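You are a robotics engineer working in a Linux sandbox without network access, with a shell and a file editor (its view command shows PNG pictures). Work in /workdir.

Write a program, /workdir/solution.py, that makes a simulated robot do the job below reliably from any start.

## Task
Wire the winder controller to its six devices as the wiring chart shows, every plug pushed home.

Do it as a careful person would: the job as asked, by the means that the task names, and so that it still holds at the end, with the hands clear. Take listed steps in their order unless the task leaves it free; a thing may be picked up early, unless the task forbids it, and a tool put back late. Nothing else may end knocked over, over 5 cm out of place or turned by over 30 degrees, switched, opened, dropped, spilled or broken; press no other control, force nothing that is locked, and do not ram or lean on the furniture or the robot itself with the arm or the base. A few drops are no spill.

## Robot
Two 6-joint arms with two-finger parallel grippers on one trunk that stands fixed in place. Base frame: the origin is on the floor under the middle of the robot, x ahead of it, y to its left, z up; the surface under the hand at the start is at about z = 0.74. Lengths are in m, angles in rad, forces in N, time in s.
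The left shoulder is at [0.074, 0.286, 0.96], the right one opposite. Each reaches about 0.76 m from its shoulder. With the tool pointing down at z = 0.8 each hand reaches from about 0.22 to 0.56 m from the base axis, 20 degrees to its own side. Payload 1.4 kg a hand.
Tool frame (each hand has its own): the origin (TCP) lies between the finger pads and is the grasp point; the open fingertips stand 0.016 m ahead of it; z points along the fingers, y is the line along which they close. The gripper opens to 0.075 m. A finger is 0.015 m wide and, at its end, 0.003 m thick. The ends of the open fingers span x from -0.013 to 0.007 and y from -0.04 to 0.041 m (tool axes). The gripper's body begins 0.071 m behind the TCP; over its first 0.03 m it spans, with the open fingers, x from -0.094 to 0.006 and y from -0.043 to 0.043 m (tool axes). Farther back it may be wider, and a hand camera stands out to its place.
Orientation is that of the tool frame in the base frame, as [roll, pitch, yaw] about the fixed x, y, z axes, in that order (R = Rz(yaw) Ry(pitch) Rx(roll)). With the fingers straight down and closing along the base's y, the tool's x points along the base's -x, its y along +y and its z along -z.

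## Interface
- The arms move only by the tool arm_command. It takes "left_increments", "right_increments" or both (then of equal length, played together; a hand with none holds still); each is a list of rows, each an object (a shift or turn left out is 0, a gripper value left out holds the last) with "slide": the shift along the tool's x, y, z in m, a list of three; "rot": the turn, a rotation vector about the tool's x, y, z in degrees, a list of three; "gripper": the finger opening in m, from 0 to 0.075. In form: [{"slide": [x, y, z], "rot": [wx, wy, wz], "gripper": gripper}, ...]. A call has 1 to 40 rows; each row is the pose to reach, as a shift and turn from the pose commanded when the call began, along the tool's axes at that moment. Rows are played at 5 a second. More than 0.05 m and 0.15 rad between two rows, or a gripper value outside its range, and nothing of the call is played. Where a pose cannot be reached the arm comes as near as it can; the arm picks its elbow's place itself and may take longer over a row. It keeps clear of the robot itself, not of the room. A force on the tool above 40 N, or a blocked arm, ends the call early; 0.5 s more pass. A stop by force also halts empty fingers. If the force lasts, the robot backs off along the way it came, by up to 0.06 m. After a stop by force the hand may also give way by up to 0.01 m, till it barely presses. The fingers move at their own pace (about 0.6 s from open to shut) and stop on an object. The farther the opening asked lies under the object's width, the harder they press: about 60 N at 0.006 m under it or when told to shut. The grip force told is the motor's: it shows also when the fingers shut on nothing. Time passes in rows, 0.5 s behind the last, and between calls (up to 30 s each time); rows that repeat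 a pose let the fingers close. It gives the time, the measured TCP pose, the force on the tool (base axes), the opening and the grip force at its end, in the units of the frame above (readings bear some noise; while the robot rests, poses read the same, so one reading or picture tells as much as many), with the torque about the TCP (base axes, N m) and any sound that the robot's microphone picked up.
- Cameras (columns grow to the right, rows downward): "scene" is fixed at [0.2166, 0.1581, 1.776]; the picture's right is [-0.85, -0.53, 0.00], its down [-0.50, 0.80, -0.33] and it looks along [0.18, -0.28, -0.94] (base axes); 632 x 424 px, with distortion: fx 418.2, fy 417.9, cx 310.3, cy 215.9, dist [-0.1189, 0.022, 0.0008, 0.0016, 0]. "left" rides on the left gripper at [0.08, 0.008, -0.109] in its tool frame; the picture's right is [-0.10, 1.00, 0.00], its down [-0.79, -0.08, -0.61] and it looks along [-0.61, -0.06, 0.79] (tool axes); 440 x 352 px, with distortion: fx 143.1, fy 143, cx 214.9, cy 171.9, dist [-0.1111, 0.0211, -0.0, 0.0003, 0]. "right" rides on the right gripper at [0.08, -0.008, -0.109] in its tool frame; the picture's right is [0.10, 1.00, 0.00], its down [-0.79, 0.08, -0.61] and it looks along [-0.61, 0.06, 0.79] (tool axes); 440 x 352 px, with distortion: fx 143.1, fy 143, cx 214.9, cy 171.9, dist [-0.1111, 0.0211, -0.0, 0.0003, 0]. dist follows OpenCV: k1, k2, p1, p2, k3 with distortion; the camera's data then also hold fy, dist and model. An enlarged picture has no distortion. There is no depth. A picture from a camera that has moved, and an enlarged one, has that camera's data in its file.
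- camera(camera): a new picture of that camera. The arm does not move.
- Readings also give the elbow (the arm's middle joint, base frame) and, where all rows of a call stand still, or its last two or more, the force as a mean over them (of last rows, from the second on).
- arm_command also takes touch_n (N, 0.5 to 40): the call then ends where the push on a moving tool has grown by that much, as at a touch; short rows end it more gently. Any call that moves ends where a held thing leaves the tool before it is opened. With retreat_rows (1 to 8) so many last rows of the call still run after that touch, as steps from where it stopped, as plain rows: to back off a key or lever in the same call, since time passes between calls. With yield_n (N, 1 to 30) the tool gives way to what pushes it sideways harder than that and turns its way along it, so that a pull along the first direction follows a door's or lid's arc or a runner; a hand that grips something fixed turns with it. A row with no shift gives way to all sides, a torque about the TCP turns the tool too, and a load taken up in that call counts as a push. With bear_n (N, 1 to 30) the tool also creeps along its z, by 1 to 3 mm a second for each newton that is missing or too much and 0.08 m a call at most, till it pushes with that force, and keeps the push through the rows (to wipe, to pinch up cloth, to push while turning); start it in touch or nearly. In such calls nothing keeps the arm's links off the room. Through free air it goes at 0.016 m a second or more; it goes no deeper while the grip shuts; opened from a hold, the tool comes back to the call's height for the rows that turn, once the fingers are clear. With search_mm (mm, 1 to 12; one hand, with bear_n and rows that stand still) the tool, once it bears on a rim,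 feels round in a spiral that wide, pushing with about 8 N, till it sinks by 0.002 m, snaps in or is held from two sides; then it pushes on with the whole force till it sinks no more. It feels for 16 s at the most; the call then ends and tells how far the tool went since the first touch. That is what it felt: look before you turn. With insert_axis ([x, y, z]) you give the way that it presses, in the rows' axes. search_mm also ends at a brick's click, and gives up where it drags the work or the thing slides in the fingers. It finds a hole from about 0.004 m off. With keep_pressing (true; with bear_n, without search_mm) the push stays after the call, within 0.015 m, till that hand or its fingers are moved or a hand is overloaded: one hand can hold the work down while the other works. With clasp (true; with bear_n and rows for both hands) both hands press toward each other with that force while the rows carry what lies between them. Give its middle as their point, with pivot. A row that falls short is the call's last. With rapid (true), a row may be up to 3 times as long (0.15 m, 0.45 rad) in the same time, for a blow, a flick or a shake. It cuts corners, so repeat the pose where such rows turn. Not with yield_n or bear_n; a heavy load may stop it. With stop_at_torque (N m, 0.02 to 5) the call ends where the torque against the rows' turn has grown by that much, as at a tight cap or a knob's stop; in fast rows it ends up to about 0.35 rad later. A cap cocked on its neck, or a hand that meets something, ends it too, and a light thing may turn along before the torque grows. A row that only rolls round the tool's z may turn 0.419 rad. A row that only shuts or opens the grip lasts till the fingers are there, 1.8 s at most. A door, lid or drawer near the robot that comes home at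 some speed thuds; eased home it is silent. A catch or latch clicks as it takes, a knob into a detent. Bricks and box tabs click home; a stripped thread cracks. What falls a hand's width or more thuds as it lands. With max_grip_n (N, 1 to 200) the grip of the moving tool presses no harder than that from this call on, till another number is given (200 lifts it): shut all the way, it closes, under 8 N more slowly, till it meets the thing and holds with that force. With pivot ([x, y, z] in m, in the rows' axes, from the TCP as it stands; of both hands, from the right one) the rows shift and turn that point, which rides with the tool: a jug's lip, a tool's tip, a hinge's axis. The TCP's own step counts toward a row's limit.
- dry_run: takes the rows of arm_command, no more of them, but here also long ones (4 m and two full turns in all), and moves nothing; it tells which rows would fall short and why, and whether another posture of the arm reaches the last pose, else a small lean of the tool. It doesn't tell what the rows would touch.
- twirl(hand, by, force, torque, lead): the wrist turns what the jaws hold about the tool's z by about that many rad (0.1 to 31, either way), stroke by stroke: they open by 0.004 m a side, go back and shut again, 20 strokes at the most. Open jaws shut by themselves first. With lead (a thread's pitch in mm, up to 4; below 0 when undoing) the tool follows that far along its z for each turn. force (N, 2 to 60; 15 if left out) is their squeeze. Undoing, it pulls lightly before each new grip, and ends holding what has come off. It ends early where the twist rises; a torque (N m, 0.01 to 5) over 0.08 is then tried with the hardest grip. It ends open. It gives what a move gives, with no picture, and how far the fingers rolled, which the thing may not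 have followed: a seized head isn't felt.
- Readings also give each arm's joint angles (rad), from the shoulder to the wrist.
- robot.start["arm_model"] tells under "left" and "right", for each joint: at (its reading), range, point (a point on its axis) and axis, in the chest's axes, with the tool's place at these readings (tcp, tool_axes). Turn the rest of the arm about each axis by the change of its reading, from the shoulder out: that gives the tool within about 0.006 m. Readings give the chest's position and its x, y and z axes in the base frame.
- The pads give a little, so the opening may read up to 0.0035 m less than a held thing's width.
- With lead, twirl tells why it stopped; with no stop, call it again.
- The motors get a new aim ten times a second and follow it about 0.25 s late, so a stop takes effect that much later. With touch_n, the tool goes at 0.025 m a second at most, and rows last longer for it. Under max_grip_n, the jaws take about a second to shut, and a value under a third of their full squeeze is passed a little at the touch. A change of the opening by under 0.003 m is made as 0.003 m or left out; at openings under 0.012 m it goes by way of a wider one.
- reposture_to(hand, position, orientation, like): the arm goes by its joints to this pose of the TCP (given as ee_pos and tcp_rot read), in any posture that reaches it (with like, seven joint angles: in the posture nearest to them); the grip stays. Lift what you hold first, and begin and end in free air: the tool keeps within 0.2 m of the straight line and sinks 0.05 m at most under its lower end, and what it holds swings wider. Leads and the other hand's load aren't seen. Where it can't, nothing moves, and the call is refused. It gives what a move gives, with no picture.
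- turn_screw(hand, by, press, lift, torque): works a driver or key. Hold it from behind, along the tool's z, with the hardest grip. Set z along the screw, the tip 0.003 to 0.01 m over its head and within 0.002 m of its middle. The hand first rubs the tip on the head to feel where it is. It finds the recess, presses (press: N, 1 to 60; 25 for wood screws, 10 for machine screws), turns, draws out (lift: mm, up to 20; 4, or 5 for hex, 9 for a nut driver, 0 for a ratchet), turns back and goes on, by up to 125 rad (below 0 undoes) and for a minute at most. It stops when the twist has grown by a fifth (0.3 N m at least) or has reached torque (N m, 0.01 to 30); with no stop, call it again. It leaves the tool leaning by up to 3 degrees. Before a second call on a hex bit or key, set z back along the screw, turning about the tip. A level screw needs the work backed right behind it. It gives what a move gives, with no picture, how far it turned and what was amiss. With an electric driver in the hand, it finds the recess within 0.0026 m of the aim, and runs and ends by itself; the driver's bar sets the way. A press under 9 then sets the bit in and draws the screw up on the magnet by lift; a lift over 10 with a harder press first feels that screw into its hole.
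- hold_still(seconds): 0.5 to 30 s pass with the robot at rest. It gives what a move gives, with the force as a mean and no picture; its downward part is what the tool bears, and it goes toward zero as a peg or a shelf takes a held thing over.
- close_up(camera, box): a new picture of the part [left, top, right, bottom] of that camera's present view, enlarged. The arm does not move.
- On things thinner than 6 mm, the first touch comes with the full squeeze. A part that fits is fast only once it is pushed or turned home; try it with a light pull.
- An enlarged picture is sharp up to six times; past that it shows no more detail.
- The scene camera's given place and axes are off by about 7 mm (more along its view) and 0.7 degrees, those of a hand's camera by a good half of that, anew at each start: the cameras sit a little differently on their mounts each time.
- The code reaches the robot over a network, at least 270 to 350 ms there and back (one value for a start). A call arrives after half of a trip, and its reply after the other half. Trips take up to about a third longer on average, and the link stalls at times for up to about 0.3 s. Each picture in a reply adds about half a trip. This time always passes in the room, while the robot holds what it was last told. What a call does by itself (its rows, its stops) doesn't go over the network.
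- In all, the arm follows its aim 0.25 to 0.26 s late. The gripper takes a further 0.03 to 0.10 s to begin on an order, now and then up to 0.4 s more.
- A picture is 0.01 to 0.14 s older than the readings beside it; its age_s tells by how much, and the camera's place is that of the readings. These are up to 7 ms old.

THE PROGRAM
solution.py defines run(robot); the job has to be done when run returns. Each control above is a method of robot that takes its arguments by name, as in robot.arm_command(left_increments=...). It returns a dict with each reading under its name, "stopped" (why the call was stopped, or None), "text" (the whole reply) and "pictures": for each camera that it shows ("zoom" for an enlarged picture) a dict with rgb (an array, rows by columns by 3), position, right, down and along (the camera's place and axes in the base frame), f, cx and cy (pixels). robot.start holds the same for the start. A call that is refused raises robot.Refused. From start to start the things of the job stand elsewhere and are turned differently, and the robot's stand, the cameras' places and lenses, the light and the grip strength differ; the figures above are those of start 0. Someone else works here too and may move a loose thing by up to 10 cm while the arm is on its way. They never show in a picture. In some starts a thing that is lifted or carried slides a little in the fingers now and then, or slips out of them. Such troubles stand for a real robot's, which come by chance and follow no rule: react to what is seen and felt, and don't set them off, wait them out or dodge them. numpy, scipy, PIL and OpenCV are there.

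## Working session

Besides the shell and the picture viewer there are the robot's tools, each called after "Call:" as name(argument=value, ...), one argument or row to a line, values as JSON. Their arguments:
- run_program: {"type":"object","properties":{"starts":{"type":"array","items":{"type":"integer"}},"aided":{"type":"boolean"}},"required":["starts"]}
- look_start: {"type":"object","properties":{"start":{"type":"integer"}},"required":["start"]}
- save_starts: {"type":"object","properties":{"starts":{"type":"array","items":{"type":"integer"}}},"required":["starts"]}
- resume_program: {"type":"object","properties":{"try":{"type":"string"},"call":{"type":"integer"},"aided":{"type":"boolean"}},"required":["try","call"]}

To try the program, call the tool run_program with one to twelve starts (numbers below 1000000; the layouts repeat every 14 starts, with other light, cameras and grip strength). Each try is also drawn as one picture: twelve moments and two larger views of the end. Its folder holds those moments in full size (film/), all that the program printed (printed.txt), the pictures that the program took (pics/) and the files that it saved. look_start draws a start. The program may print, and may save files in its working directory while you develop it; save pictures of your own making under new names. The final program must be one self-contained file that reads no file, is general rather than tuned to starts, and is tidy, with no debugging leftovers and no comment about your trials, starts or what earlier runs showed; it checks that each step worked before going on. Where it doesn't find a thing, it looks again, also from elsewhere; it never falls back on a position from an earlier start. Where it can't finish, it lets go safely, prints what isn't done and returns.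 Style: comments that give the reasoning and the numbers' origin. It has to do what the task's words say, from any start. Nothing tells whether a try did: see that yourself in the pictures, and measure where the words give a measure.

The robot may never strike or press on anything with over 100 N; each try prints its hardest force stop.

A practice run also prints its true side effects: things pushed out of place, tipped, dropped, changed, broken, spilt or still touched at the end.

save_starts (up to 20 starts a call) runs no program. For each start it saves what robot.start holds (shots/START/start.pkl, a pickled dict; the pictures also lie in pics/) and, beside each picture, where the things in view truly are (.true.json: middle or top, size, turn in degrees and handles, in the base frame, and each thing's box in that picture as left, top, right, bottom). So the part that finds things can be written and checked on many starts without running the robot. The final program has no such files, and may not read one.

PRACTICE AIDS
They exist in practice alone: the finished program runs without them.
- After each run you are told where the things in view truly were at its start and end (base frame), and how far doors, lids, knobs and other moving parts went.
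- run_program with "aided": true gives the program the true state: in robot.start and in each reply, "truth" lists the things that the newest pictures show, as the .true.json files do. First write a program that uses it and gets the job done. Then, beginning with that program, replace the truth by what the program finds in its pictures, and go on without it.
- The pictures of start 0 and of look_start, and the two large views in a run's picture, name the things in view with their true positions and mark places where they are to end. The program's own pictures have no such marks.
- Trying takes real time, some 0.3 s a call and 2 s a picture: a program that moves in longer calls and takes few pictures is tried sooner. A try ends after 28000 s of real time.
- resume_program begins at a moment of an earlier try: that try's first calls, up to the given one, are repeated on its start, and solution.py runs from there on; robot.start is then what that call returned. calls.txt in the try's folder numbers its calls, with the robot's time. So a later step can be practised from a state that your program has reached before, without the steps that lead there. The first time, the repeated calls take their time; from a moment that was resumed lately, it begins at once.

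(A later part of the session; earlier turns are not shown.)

```bash
cd /workdir; cat src/70_hands.py
```

```text
# ---- Handling a lead -----------------------------------------------------------------------
PIN_LENGTH = PIN_TIP - NUT_FRONT
PLUG_WIDTH = 0.0135, 0.0165                        # the 16 mm barrel reads 15; a cord caught beside it adds 2.5
CORD_WIDTH = 0.001, 0.0055                         # the pads give, so the 4.4 mm cord reads less
IN_HAND_SPREAD = np.array([0.004, 0.0007, 0.002, 0.1, 0.03])     # flat pads leave a plug free in their plane only
TWISTS = np.radians([0, 6, 12, 6, 0, -6, -12, -6])
BEFORE_FACE = -0.008                               # from here the camera sees both the pin and the hole
# Limits of the depth as read: a canted pin wedges at 4 to 6 mm, and one that is short of its catch is 8 mm in.
ON_RIM, WEDGED, HOME = 0.0025, 0.007, 0.0098
BESIDE_HOLE = 0.0045                               # a pin in the hole reads at most 3 mm off its axis
# How far a plug may seem to stand out: half way to one short of its catch, or less if it was not heard to snap in.
MOST_OUT, MOST_OUT_UNHEARD = 0.002, 0.001
HELD_BACK = 0.025                                  # a pull of 8 N holds the hand back this far; a free one errs by 10 mm
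# Ways to draw a lead off the controller before it is lifted: distances before the face, and heights over the bench.
# Lifted at the wall, it would jam under the seated plugs; behind it, in the crack under the housing.
OFF_THE_FRONT = (0.2, 0.1), (0.22, 0.3)
OFF_THE_BACK = (-0.2, 0.035), (-0.2, 0.04), (-0.2, 0.045), (-0.13, 0.15), (-0.1, 0.25)


class Push:
    """A held plug on its way into a socket. Depths are those of the pin's tip inside the face.

    A cant of two degrees jams the pin against any push that the arm can give. The soft wrist tips by
    that much for each 7 mm that its aim lies beyond the pin, so the aim only ever sweeps up from
    behind, while the force comes from winding up the joints. Twisting to and fro frees the rest.
    """

    def __init__(self, arm, socket, held, roll):
        self.arm, self.socket, self.held, self.roll = arm, socket, held, roll
        self.aside = np.zeros(3)                   # how far off the hole's middle the pin is to meet the face

    def tool_at(self, depth, twist=0.0):
        return seat(self.socket) @ back_by(PIN_LENGTH - np.asarray(depth)) @ rolled(self.roll + twist) @ inverse(self.held)

    @property
    def tip(self):
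        return carry(inverse(self.socket) @ self.arm.tool @ self.held, PIN_TIP * AHEAD)

    @property
    def depth(self):
        """As the motors read it, which is too deep by 0.4 mm for each newton of push."""
        return self.tip[0]

    def past(self, depth):
        """Whether the pin is that deep in the hole, and has not merely slid along the face."""
        return self.depth > depth and norm(self.tip[1:]) < BESIDE_HOLE

    def bear(self, depths, forces=0.0, twisting=False, aside=0.0):
        """Adds rows that aim at these depths and bear along the socket with these forces."""
        depths, forces = np.broadcast_arrays(depths, forces)
        free = twisting * TWISTS[self.arm.room(self.tool_at(ON_RIM, TWISTS)) > 0.02]
        twists = np.clip(np.resize(TWISTS, len(depths)), free.min(initial=0), free.max(initial=0))
        path = self.arm.solve(shifted(self.tool_at(depths, twists), aside))
        self.arm.add(path, winding=self.arm.winding(path, self.held[:3, 3], np.outer(forces, self.socket[:3, 0])))

    def enter(self):
        """Takes bearings just before the face till the pin is near the hole, then sets it in with a light push.

        The aim never goes back: joints that reverse would take up their friction, each in its own time.
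        """
        for _ in range(4):
            self.bear(np.clip(self.depth, [-0.005, -0.003], 0.0), aside=self.aside)
            self.arm.play()
            STATE(self, "before")  # dbg
            self.arm.take_bearings()
            if norm((self.tip - self.aside @ self.socket[:3, :3])[1:]) < BESIDE_HOLE:
                break
        self.bear(np.clip(self.depth, [-0.0005, 0.0015, 0.0015], 0.0015), aside=self.aside)
        self.bear(np.linspace(0.001, 0.003, 9), np.minimum(np.arange(3, 12), 8), twisting=True, aside=self.aside)

    def drive(self, depth):
        """Pushes on from a depth, ever harder; tells whether the plug was heard to snap in."""
        for force, least in ((24, ON_RIM), (29, WEDGED), (33, HOME)):      # the robot stops at 40 N
            end = np.clip(depth + 0.002, 0.01, PIN_LENGTH)
            self.bear(np.linspace(depth, end, 13), force * np.minimum(np.linspace(0.45, 1.4, 13), 1), twisting=True)
            self.bear([end, end], [10, 3])         # eased off, the depth reads true
            self.arm.play()
            STATE(self, f"drive {force}")  # dbg
            if "snap" in self.arm.heard or not self.past(least):
                break
            depth = self.depth - 0.002
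        # A pin that slid away over the face will slide the same way again: from farther back, that takes it over the hole.
        if self.depth < ON_RIM:
            self.aside -= 0.0015 * self.socket[:3, 1:3] @ unit(self.tip[1:])
        return "snap" in self.arm.heard

    def withdraw(self, forces=(2, 6, 12)):
        """Draws the pin out, pulling harder as long as it sticks; tells whether it came."""
        for force in forces:
            self.bear([self.depth - 0.003], np.linspace(0, -force, 9), twisting=True)
            self.arm.play()
            STATE(self, f"pull {force}")  # dbg
            if self.depth < -0.002:
                self.arm.take_bearings()
                return True
        return False


class Hands(Bench):
    """Taking, laying and plugging in. Each of these checks itself, and raises Trouble if it didn't work."""

    def pinch(self, arm, tool, grasp, narrow, widths, up=UP):
        """Goes down to a grasp's pose and shuts the fingers."""
        # The fingers narrow while their tips are still above any cord that lies alongside, so as not to catch it.
        above = shifted(tool, max(0.0, grasp.depth - 0.001) * up)
        arm.follow([shifted(tool, 0.02 * up), above, above], grasp.opening, step=0.01)
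        arm.play()
        short = (arm.tool - above)[:3, 3] @ up
        if short < 0.005:
            arm.grip(narrow)
            arm.follow([shifted(tool, -0.001 * up)] * 3)
            arm.grip(0.0)
            arm.play()
        print("  down", np.round((arm.tool - tool)[:3, 3] * 1000, 1), f"short {short * 1000:.1f} width {arm.width * 1000:.1f}", arm.hitch or "")  # dbg
        if not widths[0] < arm.width < widths[1]:
            DEBUG(arm.look(tool[:3, 3], 2), "bad grip")  # dbg
            self.let_go(arm, up)
            raise Trouble("the fingers were held up" if short >= 0.005 else "the fingers shut on the wrong thing")

    def take_plug(self, arm, colour, plug, grasp):
        """Picks a plug up and gives its frame in the tool's."""
        self.travel(arm, shifted(plug @ grasp.take, HOVER), 0.045)
        view = arm.look(plug[:3, 3], 3.5)
        self.note_plugs(view)
        DEBUG(view, "hover", plug=(view.plugs[colour] or [plug])[0])  # dbg
        near = [other for other in view.plugs[colour] if alike(plug, other)]
        if not near:
            raise Trouble(f"the {colour} plug is no longer where it was seen")
        print("  plug", np.round(near[0][:3, 3] * 1000, 1), "moved", np.round((near[0] - plug)[:3, 3] * 1000, 1))  # dbg
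        self.pinch(arm, near[0] @ grasp.take, grasp, 2 * BARREL_RADIUS + 0.002, PLUG_WIDTH)
        arm.follow([shifted(arm.end, HOVER)], step=0.02)
        self.lying[colour] = [other for other in self.lying[colour] if other is not near[0]]
        return inverse(grasp.hold)

    def take_cord(self, arm, colour, stretch, grasp):
        """Picks a cord up at a straight stretch."""
        self.travel(arm, shifted(stretch @ grasp.take, HOVER), 0.045)
        view = arm.look(stretch[:3, 3], 2.5)
        DEBUG(view, "cord", plug=stretch)  # dbg
        # A cord that is draped over another is higher than was assumed, and so was seen some way off its place.
        points = cord_points(view, colour, self.hidden(view))
        seen = straight_stretch(points, min(points, key=lambda point: norm(point - stretch[:3, 3]), default=stretch[:3, 3]))
        if seen is None or gap(seen, stretch)[0] > 0.03 or abs(seen[:3, 0] @ stretch[:3, 0]) < 0.9:
            raise Trouble(f"the {colour} cord is no longer where it was seen")
        self.pinch(arm, shifted(stretch, seen[:3, 3] - stretch[:3, 3]) @ grasp.take, grasp, 0.013, CORD_WIDTH)
        arm.follow([shifted(arm.end, HOVER)], step=0.02)

    @staticmethod
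    def held_plug(view, colour, held):
        """How a plug truly lies in the fingers: its frame in the tool's, and the share of its edges that bear this out."""
        if view.width < PLUG_WIDTH[0]:
            raise Trouble(f"the {colour} plug slipped out of the fingers")
        expected = view.tool @ held
        plug, share = fit_plug(view, expected, expected, IN_HAND_SPREAD)
        if share < 0.75:                           # it may have slid or tipped, farther than a fit reaches
            slides = np.array(list(itertools.product(np.arange(-0.016, 0.0161, 0.002), [0], np.arange(-0.008, 0.0081, 0.002))))
            plugs = (expected @ pose(turn(ACROSS, np.radians(np.arange(-60, 61, 6)))[:, None], slides)).reshape(-1, 4, 4)
            starts = plugs[np.argsort(-plug_likeness(view, colour, plugs))[:24:3]]
            other, more = max((fit_plug(view, start, start, IN_HAND_SPREAD) for start in starts), key=lambda fit: fit[1])
            if more > max(0.7, share + 0.1):
                plug, share = other, more
            print(f"  other fit {more:.2f}")  # dbg
        moved = inverse(expected) @ plug  # dbg
        print("  in hand", np.round(moved[:3, 3] * 1000, 1), np.round(np.degrees(turn_vector(moved[:3, :3])), 1), f"{share:.2f}", view.width)  # dbg
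        return inverse(view.tool) @ plug, share

    @staticmethod
    def let_go(arm, way):
        """Opens the fingers with no load on them, and draws the hand back."""
        arm.follow([arm.end] * 2)
        arm.grip(0.028)
        arm.follow([shifted(arm.end, 0.045 * way)], step=0.02)

    def put_down(self, arm, held, plug, tether=None):
        """Lays the held plug on the bench and lets go of it."""
        tool = plug @ inverse(held)
        self.travel(arm, shifted(tool, HOVER), held=held, tether=tether)
        arm.follow([shifted(tool, 0.002 * UP)], step=0.015)
        self.let_go(arm, UP)
        arm.arrive()

    def move_lead(self, arm, tool, held, step):
        """Takes a held lead as near to a pose as the arm allows; a pose that has no room is left out."""
        tool, cost = eased(arm, tool)
        print("  lay", np.round(tool[:3, 3], 3), f"{cost:.1f}") if cost else None  # dbg
        if cost < 50 and self.fixed().clearance(tool, hand_points(arm, arm.width)) > 0.01:
            self.travel(arm, tool, held=held, step=step)

    def draw_out(self, arm, colour, length, top, held):
        """Lifts a lead out from under other cords till it hangs, and on to the top pose. One that is caught is
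        slackened and pulled from elsewhere, and in the end put back."""
        start, to_controller = arm.end, inverse(self.cell.row_frame("controller"))
        beyond, side, _ = carry(to_controller, start[:3, 3])
        cord = carry(to_controller, self.cords[colour])
        at_wall = ((cord[:, 0] > -0.06) & (np.abs(cord[:, 1]) < 0.22)).any()
        way = OFF_THE_BACK if beyond > 0.04 else OFF_THE_FRONT
        pulls = [(way if at_wall or beyond > 0.04 else (), side), (way, side + math.copysign(0.12, side)), (OFF_THE_FRONT, -side / 2)]
        # A plugged-in lead that spans this one rides up on its far plug, and slips off within 0.17 m.
        clear = 0.17 if self.seated else 0.05
        for way, side in pulls:
            tool = start
            for back, height in way:
                tool = pose(start[:3, :3], flat(self.before_controller(back, side)) + (BENCH_Z + min(height, length)) * UP)
                self.move_lead(arm, tool, held, 0.025)
            for tool, step in ((hoisted(arm, tool, tool[:3, 3], length, clear), 0.04), (top, 0.025)):
                self.move_lead(arm, tool, held, step)
                aim = arm.end
                free = arm.play() and gap(arm.tool, aim)[0] < HELD_BACK
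                print("  hoist", np.round(aim[:3, 3], 3), np.round((arm.tool - aim)[:3, 3] * 1000), arm.force, arm.width, arm.hitch or "")  # dbg
                if not free:
                    break
            else:
                return arm.take_bearings()         # a stop on the way has left the command unsure
        self.travel(arm, start, held=held)
        arm.follow([shifted(start, -0.6 * HOVER)])
        self.let_go(arm, UP)
        arm.arrive()
        raise Caught(f"the {colour} lead is caught")

    def lay(self, arm, colour, length, spot, end, held):
        """Draws a lead out, and lays it down on top of the others.

        The plug at that length from the hand touches down on the spot; the hand ends at the end pose.
        """
        top = hoisted(arm, end, spot, length)
        self.draw_out(arm, colour, length, top, held)
        # The hand comes down in an arc round the spot, with the lead nearly taut: slack would topple the plug any way round.
        away, radius = flat(end[:3, 3] - spot), 0.92 * length
        out = 0.7 * min(radius, norm(away))
        halfway = flat(spot) + out * unit(away) + (BENCH_Z + math.sqrt(radius ** 2 - out ** 2)) * UP
        self.move_lead(arm, shifted(top, -0.035 * UP), held, 0.015)
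        self.move_lead(arm, pose(between(top, end, 0.5)[:3, :3], halfway), held, 0.035)
        self.travel(arm, end, held=held, step=0.03)

    def insert(self, arm, colour, name, held, tether):
        """Pushes the held plug home and lets go of it."""
        push = Push(arm, self.socket(name), held, push_cost(arm, self.socket(name), inverse(held), self.fixed())[1])
        self.travel(arm, push.tool_at(PIN_LENGTH - LEAD_IN), held=held, tether=tether)
        for _ in range(4):
            arm.follow([push.tool_at(BEFORE_FACE)], step=0.0125)
            view = arm.look(push.socket[:3, 3], 4)
            if gap(view.tool, push.tool_at(BEFORE_FACE))[0] > HELD_BACK + 0.01:
                raise Caught(f"the {colour} lead does not reach its socket")
            push.held, share = self.held_plug(view, colour, push.held)
            seen, score = fit_socket(view, name[0], push.socket, view.tool @ push.held)
            print("  socket", np.round((inverse(push.socket) @ seen)[:3, 3] * 1000, 1), f"{score:.2f}", "depth", round(push.depth * 1000, 1))  # dbg
            DEBUG(view, "near", plug=view.tool @ push.held, socket=seen)  # dbg
            if score > 0.7:
                push.socket = seen
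            elif share < 0.6:
                raise Trouble(f"the {colour} plug has shifted in the fingers")
            home = push.tool_at(PIN_LENGTH)
            if min(arm.room(home), self.fixed().clearance(home, hand_points(arm, arm.width))) < 0:
                raise Trouble(f"the {colour} plug cannot be pushed home as it is held")
            # After a large correction the pin's place is looked at once more.
            if gap(view.tool, push.tool_at(BEFORE_FACE))[1] > rad(6):
                continue
            push.enter()
            snapped = push.drive(0.001)
            if snapped or push.past(HOME) or not push.withdraw():
                self.seated[name] = colour
                if not snapped:
                    self.unsure[name] = MOST_OUT_UNHEARD
                return self.leave(push)
            # With a run-up, every joint has taken up its friction by the time of the next look.
            arm.follow([push.tool_at(-0.024)], step=0.01)
        raise Trouble(f"the {colour} plug did not go home")

    def leave(self, push):
        """Takes the load off a plug that is in its socket, and lets go of it."""
        push.bear([min(push.depth + 0.001, PIN_LENGTH)])
        self.let_go(push.arm, -push.arm.end[:3, 2])

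    def take_seated(self, arm, name, grasp, out):
        """Takes hold of a plug that stands so far out of its socket."""
        roll = push_cost(arm, self.socket(name), grasp.hold, self.fixed())[1]
        plug = seat(self.socket(name)) @ back_by(out)
        up = (plug @ rolled(roll))[:3, 2]
        self.travel(arm, shifted(plug @ rolled(roll) @ grasp.hold, 0.04 * up), 0.045)
        view = arm.look(plug[:3, 3], 3.5)
        seen, score = fit_socket(view, name[0], self.socket(name), plug)
        DEBUG(view, "again", plug=plug, socket=seen)  # dbg
        socket = seen if score > 0.7 else self.socket(name)
        plug = seat(socket) @ back_by(out) @ rolled(roll)
        self.pinch(arm, plug @ grasp.hold, grasp, 2 * BARREL_RADIUS + 0.002, PLUG_WIDTH, up)
        return Push(arm, socket, inverse(arm.tool) @ plug, roll)

    def push_again(self, arm, name, grasp, out):
        push = self.take_seated(arm, name, grasp, out)
        push.drive(PIN_LENGTH - out - 0.002)
        self.leave(push)

    def unplug(self, arm, name, grasp):
        """Pulls a plug out of its socket and gives its frame in the tool's."""
        self.unsure[name] = MOST_OUT
        push = self.take_seated(arm, name, grasp, 0.0)
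        if not push.withdraw((14, 22, 28, 33)):
            self.leave(push)
            raise Trouble(f"the {self.seated[name]} plug did not come out")
        del self.seated[name], self.unsure[name]
        arm.follow([push.tool_at(PIN_LENGTH - LEAD_IN)], step=0.015)
        return push.held
```

```bash
cd /workdir; cat src/50_space.py src/80_job.py
```

```text
# ---- Room to move, and ways to hold a plug -------------------------------------------------
def corners(low, high):
    return np.array(list(itertools.product(*zip(low, high))), float)


def hand_points(arm, opening):
    """Points on the outside of a hand, in its tool frame: fingers, body, wrist, and the camera on its stick."""
    sections = finger_sections(opening)
    fingers = np.linspace(sections[:, :-1], sections[:, 1:], 3, endpoint=False)
    body = list(itertools.product(np.linspace(-0.094, 0.006, 6), (-0.043, 0, 0.043), (-0.071, -0.1)))
    wrist = [(0.04 * math.cos(angle) - 0.044, 0.04 * math.sin(angle), z) for angle in CIRCLE[::6] for z in (-0.13, -0.17)]
    camera = arm.mount[:3, 3] + corners([-0.012] * 3, [0.012] * 3)
    stick = np.linspace([0.0, 0.0, -0.112], arm.mount[:3, 3], 5)
    return np.concatenate([np.reshape(part, (-1, 3)) for part in (fingers, sections[:, -1], body, wrist, camera, stick)])


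def hand_boxes(arm, opening):
    """The same hand as boxes, the gap between its fingers included, to hold against thin things."""
    steps = np.linspace(FINGER[0, 0], FINGER[-1, 0], 8)
    front, rear, thick = (np.interp(-(steps[1:] + steps[:-1]) / 2, -FINGER[:, 0], FINGER[:, k]) for k in (1, 2, 3))
    side = opening / 2 + thick
    boxes = [*zip(zip(front, -side, steps[1:]), zip(rear, side, steps[:-1])),
             ((-0.094, -0.043, -0.17), (0.006, 0.043, steps[-1])), (arm.mount[:3, 3] - (0.08, 0.012, 0.012), arm.mount[:3, 3] + 0.012)]
    return Boxes([(np.eye(4), low, high) for low, high in boxes])


class Boxes:
    """Obstacles, each a frame with a box's low and high corner in it."""

    def __init__(self, boxes):
        self.boxes = boxes

    def clearance(self, tools, points, margins=0.0):
        """For each pose, the least distance from the points that ride with it to any box; 50 mm at the most."""
        world = carry(tools[..., None, :, :], points)
        least = np.full(world.shape[:-2], 0.05)
        for where, low, high in self.boxes if world.size else []:
            local = (world - where[:3, 3]) @ where[:3, :3]
            beyond = np.maximum(low - local, local - high)
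            deepest = np.maximum(np.maximum(beyond[..., 0], beyond[..., 1]), beyond[..., 2])
            if deepest.min() < 0.05:
                least = np.minimum(least, (np.where(deepest > 0, norm(np.maximum(beyond, 0)), deepest) - margins).min(-1))
        return least

    def solids(self):
        return [carry(where, corners(low, high)) for where, low, high in self.boxes]


def furniture(cell):
    """The controller, the chart behind it and the devices, measured in pictures squared up to their faces."""
    floor, boxes = BENCH_Z - SOCKET_Z, []
    for row in cell.rows:
        if row == "controller":
            boxes += [(cell.row_frame(row), (0, -0.188, floor), (0.066, 0.188, 0.055)),
                      (cell.row_frame(row), (0, -0.215, floor), (0.066, 0.215, floor + 0.003)),
                      (cell.row_frame(row), (0.105, -0.29, floor), (0.4, 0.27, 0.35))]
        else:
            for socket in cell.sockets(row):
                boxes += [(socket, (0, -0.027, floor), (0.09, 0.027, 0.027)),
                          (socket, (-0.002, -0.039, floor), (0.1, 0.039, floor + 0.007))]
    return boxes


# The trunk overhangs the bench's near edge: the robot stops a hand that comes into this box.
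TRUNK = np.eye(4), (-0.2, -0.46, 0.77), (0.185, 0.46, 0.89)
PLUG_BOX = (TAIL + 0.004, -0.008, -0.008), (PIN_TIP - 0.002, 0.008, 0.008)
PLUG_POINTS = surface([TAIL, BARREL_REAR, NUT_FRONT, PIN_TIP], [0.0035, 0.008, 0.0087, 0.005], CIRCLE[::12])
PAD_MIDDLE = -0.009                                # the pads lie on the barrel's rear two thirds


def rolled(angle):
    return pose(turn(AHEAD, angle), np.zeros(3))


def back_by(distance):
    return pose(np.eye(3), np.multiply.outer(-np.asarray(distance), AHEAD))


def seat(socket):
    """The frame of a plug that is home: its nut bears on the face."""
    return socket @ back_by(NUT_FRONT)


class Grasp:
    """A way to take a lying plug. The hand is tilted along the plug, and may be rolled round it to get past a
    wall, or be turned off its line (the closing fingers square it up), or face it from the pin's side."""

    def __init__(self, tilt, roll, swing, flipped):
        self.tilt, self.roll, self.swing, self.flipped = rad(tilt), rad(roll), rad(swing), flipped
        self.opening = 2 * (BARREL_RADIUS / math.cos(self.swing) + 0.012 * math.tan(abs(self.swing)) + 0.0045)
        # How far the tips can reach past the plug's axis with the lower one 1 mm off the bench.
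        self.depth = (LYING_Z - BENCH_Z - 0.001 - (self.opening / 2 + 0.002) * math.sin(abs(self.roll))) / math.cos(self.roll)
        axes = tool_axes(0.0, self.tilt)
        front, rear = (apply(axes, FINGER[:3, [k, 3, 0]] * [1, 0, 1]) for k in (1, 2))
        height = rear[0, 2] + self.depth
        front = np.r_[rear[:1], front]
        middle = sum(np.interp(height, edge[:, 2], edge[:, 0]) for edge in (front, rear)) / 2
        hold = pose(turn(UP, math.pi * flipped), np.zeros(3)) @ pose(axes, [-middle, 0, -height])
        self.hold = back_by(-PAD_MIDDLE) @ hold                                  # the tool in the held plug's frame
        self.take = back_by(-PAD_MIDDLE) @ pose(turn(UP, self.swing), np.zeros(3)) @ rolled(self.roll) @ hold
        self.cost = abs(roll) / 12 + (swing / 12) ** 2 + max(0.0, 0.005 - self.depth) / 0.001


GRASPS = [grasp for options in itertools.product((5, 15, 22, 29, 35, 40), (-22, -15, -8, 0, 8, 15, 22),
                                                 (-24, -12, 0, 12, 24), (False, True))
          if (grasp := Grasp(*options)).depth > 0.0015]
CORD_GRASPS = [Grasp(tilt, 0, 0, flipped) for tilt in (0, 10) for flipped in (False, True)]
HOVER = 0.04 * UP
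HANG_BEHIND = 0.047                                # a hoisted cord curves back this far before it hangs straight
DRAG = 0.05                                        # pulled along for its own length, a plug trails straight behind its cord
LEAD_IN = 0.045                                    # the straight run up to a socket


def shortfall(value, least, enough, soft=False):
    """A cost: 0 with enough, rising to 4 at the least that will do; under that prohibitive, or if soft 1 more for 5 mm."""
    under = 4 + (least - value) / 0.005 if soft else 100.0
    return np.where(value < least, under, 4 * np.clip((enough - value) / (enough - least), 0, 1) ** 2)


def reach_cost(arm, *tools):
    return shortfall(np.min([arm.room(tool) for tool in tools], 0), 0.04, 0.3)


def take_costs(arm, plug, grasps, fixed, loose, raised, bold=False):
    """The cost of each grasp for a lying plug, among fixed boxes, loose plugs and the points of raised cords.

    A bold hand may press those cords out of its way.
    """
    tools = plug @ [grasp.take for grasp in grasps]
    costs = reach_cost(arm, tools, shifted(tools, HOVER)) + [grasp.cost for grasp in grasps]
    raised = raised[norm(raised - plug[:3, 3]) < 0.19]
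    # What lies over the plug would be lifted with it.
    over = Boxes([(plug, (BARREL_REAR - 0.005, -BARREL_RADIUS, -0.01), (PIN_TIP, BARREL_RADIUS, 0.1))])
    costs += shortfall(over.clearance(np.eye(4), raised), 0.002, 0.012, bold) * (1 + bold)
    for opening in {grasp.opening for grasp in grasps}:
        which = (costs < 50) & [grasp.opening == opening for grasp in grasps]
        points = hand_points(arm, opening)
        # Only the fingertips are placed by sight; the rest of the hand may be off by 3 degrees round them.
        costs[which] += shortfall(fixed.clearance(tools[which], points, 0.05 * norm(points)), -0.001, 0.008)
        # Other plugs give way, and so does an arch by a few millimetres.
        costs[which] += np.minimum(shortfall(loose.clearance(tools[which], points), -0.002, 0.005), 12)
        costs[which] += 2 * shortfall(hand_boxes(arm, opening).clearance(inverse(tools[which]), raised), -0.003, 0.012, bold)
    return costs


def push_cost(arm, socket, hold, fixed, rolls=np.radians(np.arange(-35, 36, 5.0))):
    """The least cost of pushing a plug home that is held so, and the roll round the socket that gives it."""
    rolls = np.atleast_1d(rolls)
    before, home = (seat(socket) @ back_by(distance) @ rolled(rolls) @ hold for distance in (LEAD_IN, 0.0))
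    costs = reach_cost(arm, before, home) + np.abs(rolls) / rad(20)
    joints = arm.solve(home)
    aims = joints + arm.winding(joints, inverse(hold)[:3, 3], 25 * socket[:3, 0])
    low, high = arm.chain.limits.T
    costs += shortfall(np.minimum(aims - low, high - aims).min(-1), -0.1, 0.1)
    costs += shortfall(fixed.clearance(home, hand_points(arm, 2 * BARREL_RADIUS)), 0.004, 0.013)
    # Far from the shoulder, its friction lets the hand rise and sink by jerks.
    costs += shortfall(-norm(flat(socket[:3, 3] - arm.chain.point[0])), -0.7, -0.45) * 2
    return costs.min(), rolls[costs.argmin()]


def hoisted(arm, tool, over, length, clear=0.05):
    """Poses that let so much of a lead hang clear over places on the bench.

    For a short length the tool keeps its axes. Higher up the arm gets only with the hand stretched out
    (the more so, the higher), and within about 0.25 to 0.5 m of its shoulder.
    """
    height = BENCH_Z + clear + length
    if length < 0.3:
        return pose(tool[..., :3, :3], flat(over) + height * UP)
    tilt, farthest = (np.interp(height, (1.26, 1.38), ends) for ends in ((rad(80), rad(100)), (0.53, 0.45)))
    out = flat(over - arm.chain.point[0])
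    place = flat(arm.chain.point[0]) + unit(out) * np.clip(norm(out) + HANG_BEHIND, 0.26, farthest)[..., None]
    return pose(tool_axes(heading_of(out), tilt), place + height * UP)


def eased(arm, tools):
    """The poses, leaned away from the shoulder and lowered as little as the arm needs; and the cost."""
    lean, drop = np.array(list(itertools.product(np.radians(np.arange(0, 76, 15)), np.arange(0, 0.13, 0.04)))).T
    tools = tools[..., None, :, :]
    out = unit(flat(tools[..., :3, 3] - arm.chain.point[0]))
    options = pose(turn(np.cross(out, UP) * lean[:, None]) @ tools[..., :3, :3], tools[..., :3, 3] - drop[:, None] * UP)
    costs = lean / rad(60) + drop / 0.02 + 100 * (arm.room(options) < 0.08) + 100 * ((options[..., 2, 3] < BENCH_Z + 0.06) & (drop > 0))
    best = costs.argmin(-1)[..., None, None, None]
    return np.take_along_axis(options, best, -3)[..., 0, :, :], costs.min(-1)


# ---- Choosing what to do next ----------------------------------------------------------------
# A plug taken straight into a socket, from the bench or out of the source socket.
# If the lead's other plug is loose too, that touches down on the spot.
Connection = namedtuple("Connection", "cost arm colour name hold grasp spot source", defaults=[None])
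# A lead held at a plug or a stretch of cord and laid down anew, so that one of its plugs lands as given.
Relaying = namedtuple("Relaying", "cost arm colour hold grasp at_plug length landing end")
PLAIN_GRASP = Grasp(35, 0, 0, False)
TURNED_ROUND = pose(turn(UP, math.pi), np.zeros(3))
BOLD_AFTER = 2                                     # setbacks after which the hand may press cords out of its way
RELAYING_COST = 24                                 # a grasp that costs more than this is the worse choice


def cheapest(steps):
    return min((step for step in steps if step.cost < 50), key=lambda step: step.cost, default=None)


def distance_to(points, others):
    """For each point, how far off the nearest of the others is, as seen from above."""
    return cdist(points[:, :2], others[:, :2]).min(1, initial=1.0)


class Planner(Hands):
    """Weighs the ways to go on. A cost of 4 is a tight fit in one respect; from 50 on a way is out of the question."""

    def __init__(self, robot):
        super().__init__(robot)
        self.wiring = {}                           # colour -> the names of its two sockets
        self.pushes = {}                           # (side, socket name) -> the cost of pushing, for each grasp
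        self.misses = []                           # the tool's poses in picks that failed
        self.touchdowns = []                       # where the loose plug of the lead in work was let down before
        self.caught = set()                        # the sockets of begun leads whose loose plug is held back by other cords
        self.stalls = 0                            # looks at the bench that gave no way to go on
        self.setbacks = Counter()                  # colour -> steps that did not seat a plug

    def empty(self, colour):
        return [name for name in self.wiring[colour] if name not in self.seated]

    def tangled(self, colour):
        return any(name in self.caught and name in self.seated for name in self.wiring[colour])

    def homes(self, colour):
        return [seat(self.socket(name)) for name in self.wiring[colour]]

    def push_costs(self, arm, name):
        if (arm.side, name) not in self.pushes:
            others = [(seat(self.socket(other)), *PLUG_BOX) for names in self.wiring.values() for other in names if other != name]
            fixed = Boxes([TRUNK, *furniture(self.cell), *others])
            # Tilted by 35 degrees the hand is clear of the face, and its camera still of the bench.
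            by_tilt = {grasp.tilt: push_cost(arm, self.socket(name), grasp.hold, fixed)[0] + abs(grasp.tilt - PLAIN_GRASP.tilt) / rad(15)
                       for grasp in GRASPS if not (grasp.roll or grasp.swing or grasp.flipped)}
            self.pushes[arm.side, name] = np.array([by_tilt[grasp.tilt] + 100 * grasp.flipped for grasp in GRASPS])
        return self.pushes[arm.side, name]

    def raised(self, but=None):
        points = np.concatenate([self.crossings, *(points for colour, points in self.cords.items() if colour != but)])
        return points[points[:, 2] > RAISED_Z]

    def take_costs(self, arm, colour, plug, grasps):
        loose = Boxes([(other, *PLUG_BOX) for plugs in self.lying.values() for other in plugs
                       if other is not plug and gap(other, plug)[0] < 0.1])
        costs = take_costs(arm, plug, grasps, self.fixed(), loose, self.raised(), self.setbacks[colour] >= BOLD_AFTER)
        for miss in self.misses:
            # After a miss, a grasp that has the hand's body 30 mm elsewhere gets its chance first.
            if norm(miss[:3, 3] - plug[:3, 3]) < 0.025:
                bodies = carry(plug @ [grasp.take for grasp in grasps], -0.1 * UP)
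                costs += 8 + 12 * (norm(bodies - carry(miss, -0.1 * UP)) < 0.03)
        return costs

    def spots(self):
        """Places to lay a plug: between the rows of devices, and no nearer to the bench's edge than they are."""
        back, side = np.meshgrid(np.arange(0.07, 0.27, 0.015), np.arange(-0.26, 0.27, 0.02))
        return self.before_controller(back.ravel(), side.ravel())

    def landing_costs(self, colour, plugs, name):
        """How badly placed each of these plugs would be, to be taken into the named socket."""
        middles, tools = plugs[:, :3, 3], plugs @ PLAIN_GRASP.take
        pushes = [self.push_costs(arm, name).min() for arm in self.arms]
        costs = np.min([reach_cost(arm, tools, shifted(tools, HOVER)) + push - min(pushes)
                        + shortfall(Boxes([TRUNK]).clearance(tools, hand_points(arm, 0.02)), 0.005, 0.03)
                        for arm, push in zip(self.arms, pushes)], 0)
        # A plug lands within some 30 mm of its aim, and the hand is 43 mm wide to either side of it.
        costs += shortfall(middles[:, 0] - TRUNK[2][0], 0.045, 0.13)
        others = [plug[:3, 3] for other in COLOURS if other != colour for plug in self.lying[other]]
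        costs += 2 * np.minimum(shortfall(distance_to(middles, np.vstack([self.raised(colour), *others])), 0.02, 0.07), 10)
        costs += np.minimum(shortfall(distance_to(middles - 0.13 * plugs[:, :3, 0], self.raised(colour)), 0.0, 0.03), 4) / 2
        cords = np.concatenate([points for other, points in self.cords.items() if other != colour])
        return costs + np.minimum(shortfall(distance_to(middles, cords), 0.0, 0.025), 4) / 3

    def connection(self, colour):
        """The cheapest way to take one of a lead's plugs straight into a socket, if there is one."""
        ways = []
        for arm, plug in itertools.product(self.arms, [] if self.tangled(colour) else self.lying[colour]):
            takes = self.take_costs(arm, colour, plug, GRASPS)
            for name in self.empty(colour):
                costs = takes + self.push_costs(arm, name)
                if costs.min() < RELAYING_COST + 4 * self.setbacks[colour]:
                    cost, spot = (0, None) if self.seats(colour) else self.best_spot(arm, colour, name)
                    # Changing hands takes time.
                    ways.append(Connection(costs.min() + cost + arm.parked, arm, colour, name, plug, GRASPS[costs.argmin()], spot))
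        return min(ways, key=lambda way: way.cost, default=None)

    def replugging(self, colour):
        """The cheapest way to pull a begun lead out of its socket and start it anew. Its loose plug need not
        be got at for that, and is drawn back out of whatever it has run into."""
        (source,), ways = set(self.wiring[colour]) - set(self.empty(colour)), []
        for arm, name in itertools.product(self.arms, self.wiring[colour]):
            costs = (self.push_costs(arm, source) + self.push_costs(arm, name)) / 2 + [grasp.cost for grasp in GRASPS]
            cost, spot = self.best_spot(arm, colour, name)
            ways.append(Connection(costs.min() + cost, arm, colour, name, seat(self.socket(source)), GRASPS[costs.argmin()], spot, source))
        return cheapest(ways)

    def best_spot(self, arm, colour, name):
        """Where a lead's other plug is to touch down while the first goes into the named socket, and the cost of that.

        The best is a spot so far off that the plug is dragged a little; slack leaves more to chance.
        """
        home, (other,) = seat(self.socket(name)), set(self.wiring[colour]) - {name}
        spots = self.spots()
        out = flat(spots - home[:3, 3])
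        drag, bend = norm(out) - (LEAD_SPAN - 0.01), np.abs(angle_about(UP, -home[:3, 0], out))
        keep = (drag > -0.25) & (bend < rad(75))
        spots, ways, drag, bend = spots[keep], unit(out[keep]), drag[keep], bend[keep]
        beyond = norm(flat(hoisted(arm, home, spots, LEAD_SPAN)[:, :3, 3] - spots)) - HANG_BEHIND
        costs = (self.landing_costs(colour, frame(spots - np.maximum(drag, 0)[:, None] * ways, ways), other)
                 + ((drag - DRAG) / 0.06) ** 2 + (bend / rad(35)) ** 2 + (beyond / 0.03) ** 2)
        costs += sum(5 * np.exp(-(norm(spots - before) / 0.04) ** 2) for before in self.touchdowns)
        return min(costs.min(), 25), spots[costs.argmin()]

    def holds(self, colour):
        """Ways to get hold of a lead: (frame there, whether it is a plug's, length of lead to the plug to be laid).

        A cord's frame points toward that plug, which is the farther one. A begun lead is held at its loose plug only.
        """
        points, begun = self.cords[colour], bool(self.seats(colour))
        holds = [(plug, True, 0.0 if begun else LEAD_SPAN) for plug in self.lying[colour]]
        if len(points) > 20 and not begun:
            ends = [*(plug[:3, 3] for plug in self.lying[colour]), points[norm(points - points.mean(0)).argmax()]]
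            along = lengths_along(points, ends[0])
            others = np.concatenate([cord for other, cord in self.cords.items() if other != colour])
            # The fingers keep 25 mm from a plug's cone, and clear of the other cords.
            for length in np.arange(0.07, min(LEAD_SPAN, along.max()) - 0.06, 0.02):
                stretch = straight_stretch(points, points[np.abs(along - length).argmin()])
                if stretch is not None and distance_to(stretch[None, :3, 3], others)[0] > 0.011:
                    local = carry(inverse(stretch), points)
                    near = norm(local) < 0.02
                    if (local[near, 0] @ (along[near] - along[near].mean()) > 0) != (length < LEAD_SPAN / 2):
                        stretch = stretch @ TURNED_ROUND
                    holds.append((stretch, False, max(length, LEAD_SPAN - length)))
        return holds

    def relaying(self, colour):
        """The cheapest way to lay a lead anew, so that one of its plugs can be taken."""
        seats, fixed, takes = self.seats(colour), self.fixed(), []
        for (hold, at_plug, length), arm in itertools.product(self.holds(colour), self.arms):
            grasps = GRASPS if at_plug else CORD_GRASPS
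            costs = self.take_costs(arm, colour, hold, grasps) + 2 * (not at_plug)
            takes.append((costs.min(), arm, hold, grasps[costs.argmin()], at_plug, length))
        spots, ways = self.spots()[::3], level(np.radians(np.arange(0, 360, 30)))
        landings = frame(np.repeat(spots, len(ways), 0), np.tile(ways, (len(spots), 1)))
        placing = np.min([self.landing_costs(colour, landings, name) for name in self.empty(colour)], 0)
        for place in seats:
            # The plug is to lie well away from its lead's own arch, and its cord is not to double back.
            out = landings[:, :3, 3] - place
            placing += 3 * shortfall(norm(out), 0.0, 0.3) + 4 * (1 - dot(landings[:, :3, 0], unit(out))) + 100 * (norm(out) > LEAD_SPAN - 0.02)
        landings, placing = landings[placing < placing.min() + 12], placing[placing < placing.min() + 12]
        steps = []
        for cost, arm, hold, grasp, at_plug, length in sorted(takes, key=lambda take: take[0])[:8]:
            ends = landings @ back_by(length) @ (TURNED_ROUND if at_plug and length else np.eye(4))
            tools = shifted(ends @ grasp.hold, HOVER)
            costs = placing + reach_cost(arm, tools, ends @ grasp.hold) + 100 * (distance_to(ends[:, :3, 3], self.spots()) > 0.04)
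            fair = costs < 50
            if fair.any():
                costs[fair] += shortfall(fixed.clearance(tools[fair], hand_points(arm, 0.028)), 0.01, 0.03)
                costs[fair] += eased(arm, hoisted(arm, tools[fair], landings[fair, :3, 3], length))[1]
                best = costs.argmin()
                steps.append(Relaying(cost + costs[best], arm, colour, hold, grasp, at_plug, length, landings[best], ends[best]))
        return cheapest(steps)

    def second_best(self, colour):
        """What to do with a lead that cannot be plugged in as it lies."""
        step = None if self.tangled(colour) else self.relaying(colour)
        if self.seats(colour) and (step is None or step.cost > RELAYING_COST):
            return self.replugging(colour) or step
        return step

    def outlooks(self, loose):
        """For each wholly loose lead, what all of them will cost to take if that one goes first.

        Each finished lead stands in the way of the later ones, with its two plugs and its arches.
        """
        unfinished = [colour for colour in COLOURS if self.empty(colour)]
        nothing, arches = Boxes([]), np.reshape([point for colour in COLOURS for point in self.cords[colour] if point[2] > RAISED_Z], (-1, 3))
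        costs, jams = {}, {}                       # colour -> finished lead (or None) -> the cost of each way to take it
        for colour in loose:
            costs[colour] = {other: [RELAYING_COST] for other in (None, *unfinished)}
            for arm, plug in itertools.product(self.arms, self.lying[colour]):
                pushes = np.min([self.push_costs(arm, name) for name in self.wiring[colour]], 0)
                now = take_costs(arm, plug, GRASPS, self.fixed(), nothing, arches) + pushes
                good = np.argsort(now)[:30]
                costs[colour][None] += list(now[good])
                for other in set(unfinished) - {colour}:
                    loop, plugs = final_loop(*self.homes(other)), Boxes([(home, *PLUG_BOX) for home in self.homes(other)])
                    later = take_costs(arm, plug, [GRASPS[k] for k in good], plugs, nothing, loop[loop[:, 2] > RAISED_Z])
                    costs[colour][other] += list(later + pushes[good])
            # Where a cord runs under a seated plug, the plug at its end may jam there.
            cord = self.cords[colour]
            cord = cord[distance_to(cord, np.reshape(self.lying[colour], (-1, 4, 4))[:, :3, 3]) > 0.04]
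            for other in unfinished:
                jams[colour, other] = 6 * (distance_to(np.array(self.homes(other))[:, :3, 3], cord).min() < 0.03)

        @functools.cache
        def total(first, rest):
            done = [other for other in unfinished if other != first and other not in rest]
            cost = np.max([costs[first][other] for other in (None, *done)], 0).min()
            # A lead that has to be laid anew is drawn out the more easily, the fewer lie over it.
            cost += 2 * (len(loose) - len(rest)) * (cost >= RELAYING_COST)
            cost += sum(jams[first, other] for other in done)
            return cost + min((total(other, rest - {other}) for other in rest), default=0)

        return {colour: total(colour, frozenset(loose) - {colour}) for colour in loose}

    def next_step(self):
        """A lead that is begun is finished first, as its loose plug would get buried; setbacks put a lead off."""
        unfinished = [colour for colour in COLOURS if self.empty(colour)]
        outlooks = self.outlooks([colour for colour in unfinished if not self.seats(colour)])
        ranks, steps = {}, {}
        for colour in unfinished:
            steps[colour] = self.connection(colour)
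            # What lies on a plug for now may be gone after another lead's turn.
            now = steps[colour].cost / 4 if steps[colour] else 10
            ranks[colour] = 5 * self.setbacks[colour] + (outlooks[colour] - min(outlooks.values()) + now if colour in outlooks else -15)
            print(f"    {colour} rank {ranks[colour]:.1f} outlook {outlooks.get(colour, 0):.1f}", (way := steps[colour]) and f"{way.cost:.1f} {way.arm.side} {way.name} {np.round(way.hold[:2, 3], 3)}")  # dbg
        for colour in sorted(unfinished, key=ranks.get):
            # Each lead has two plugs; one that has not been seen may be the better one to take.
            if steps[colour] is None and len(self.lying[colour]) < len(self.empty(colour)):
                self.search(lambda: len(self.lying[colour]) == len(self.empty(colour)))
            if step := steps[colour] or self.connection(colour) or self.second_best(colour):
                return step
        if all(self.setbacks[colour] >= BOLD_AFTER for colour in unfinished) and not self.misses:
            return None
        self.setbacks, self.misses = self.setbacks | Counter(BOLD_AFTER * unfinished), []
        return self.next_step()
```

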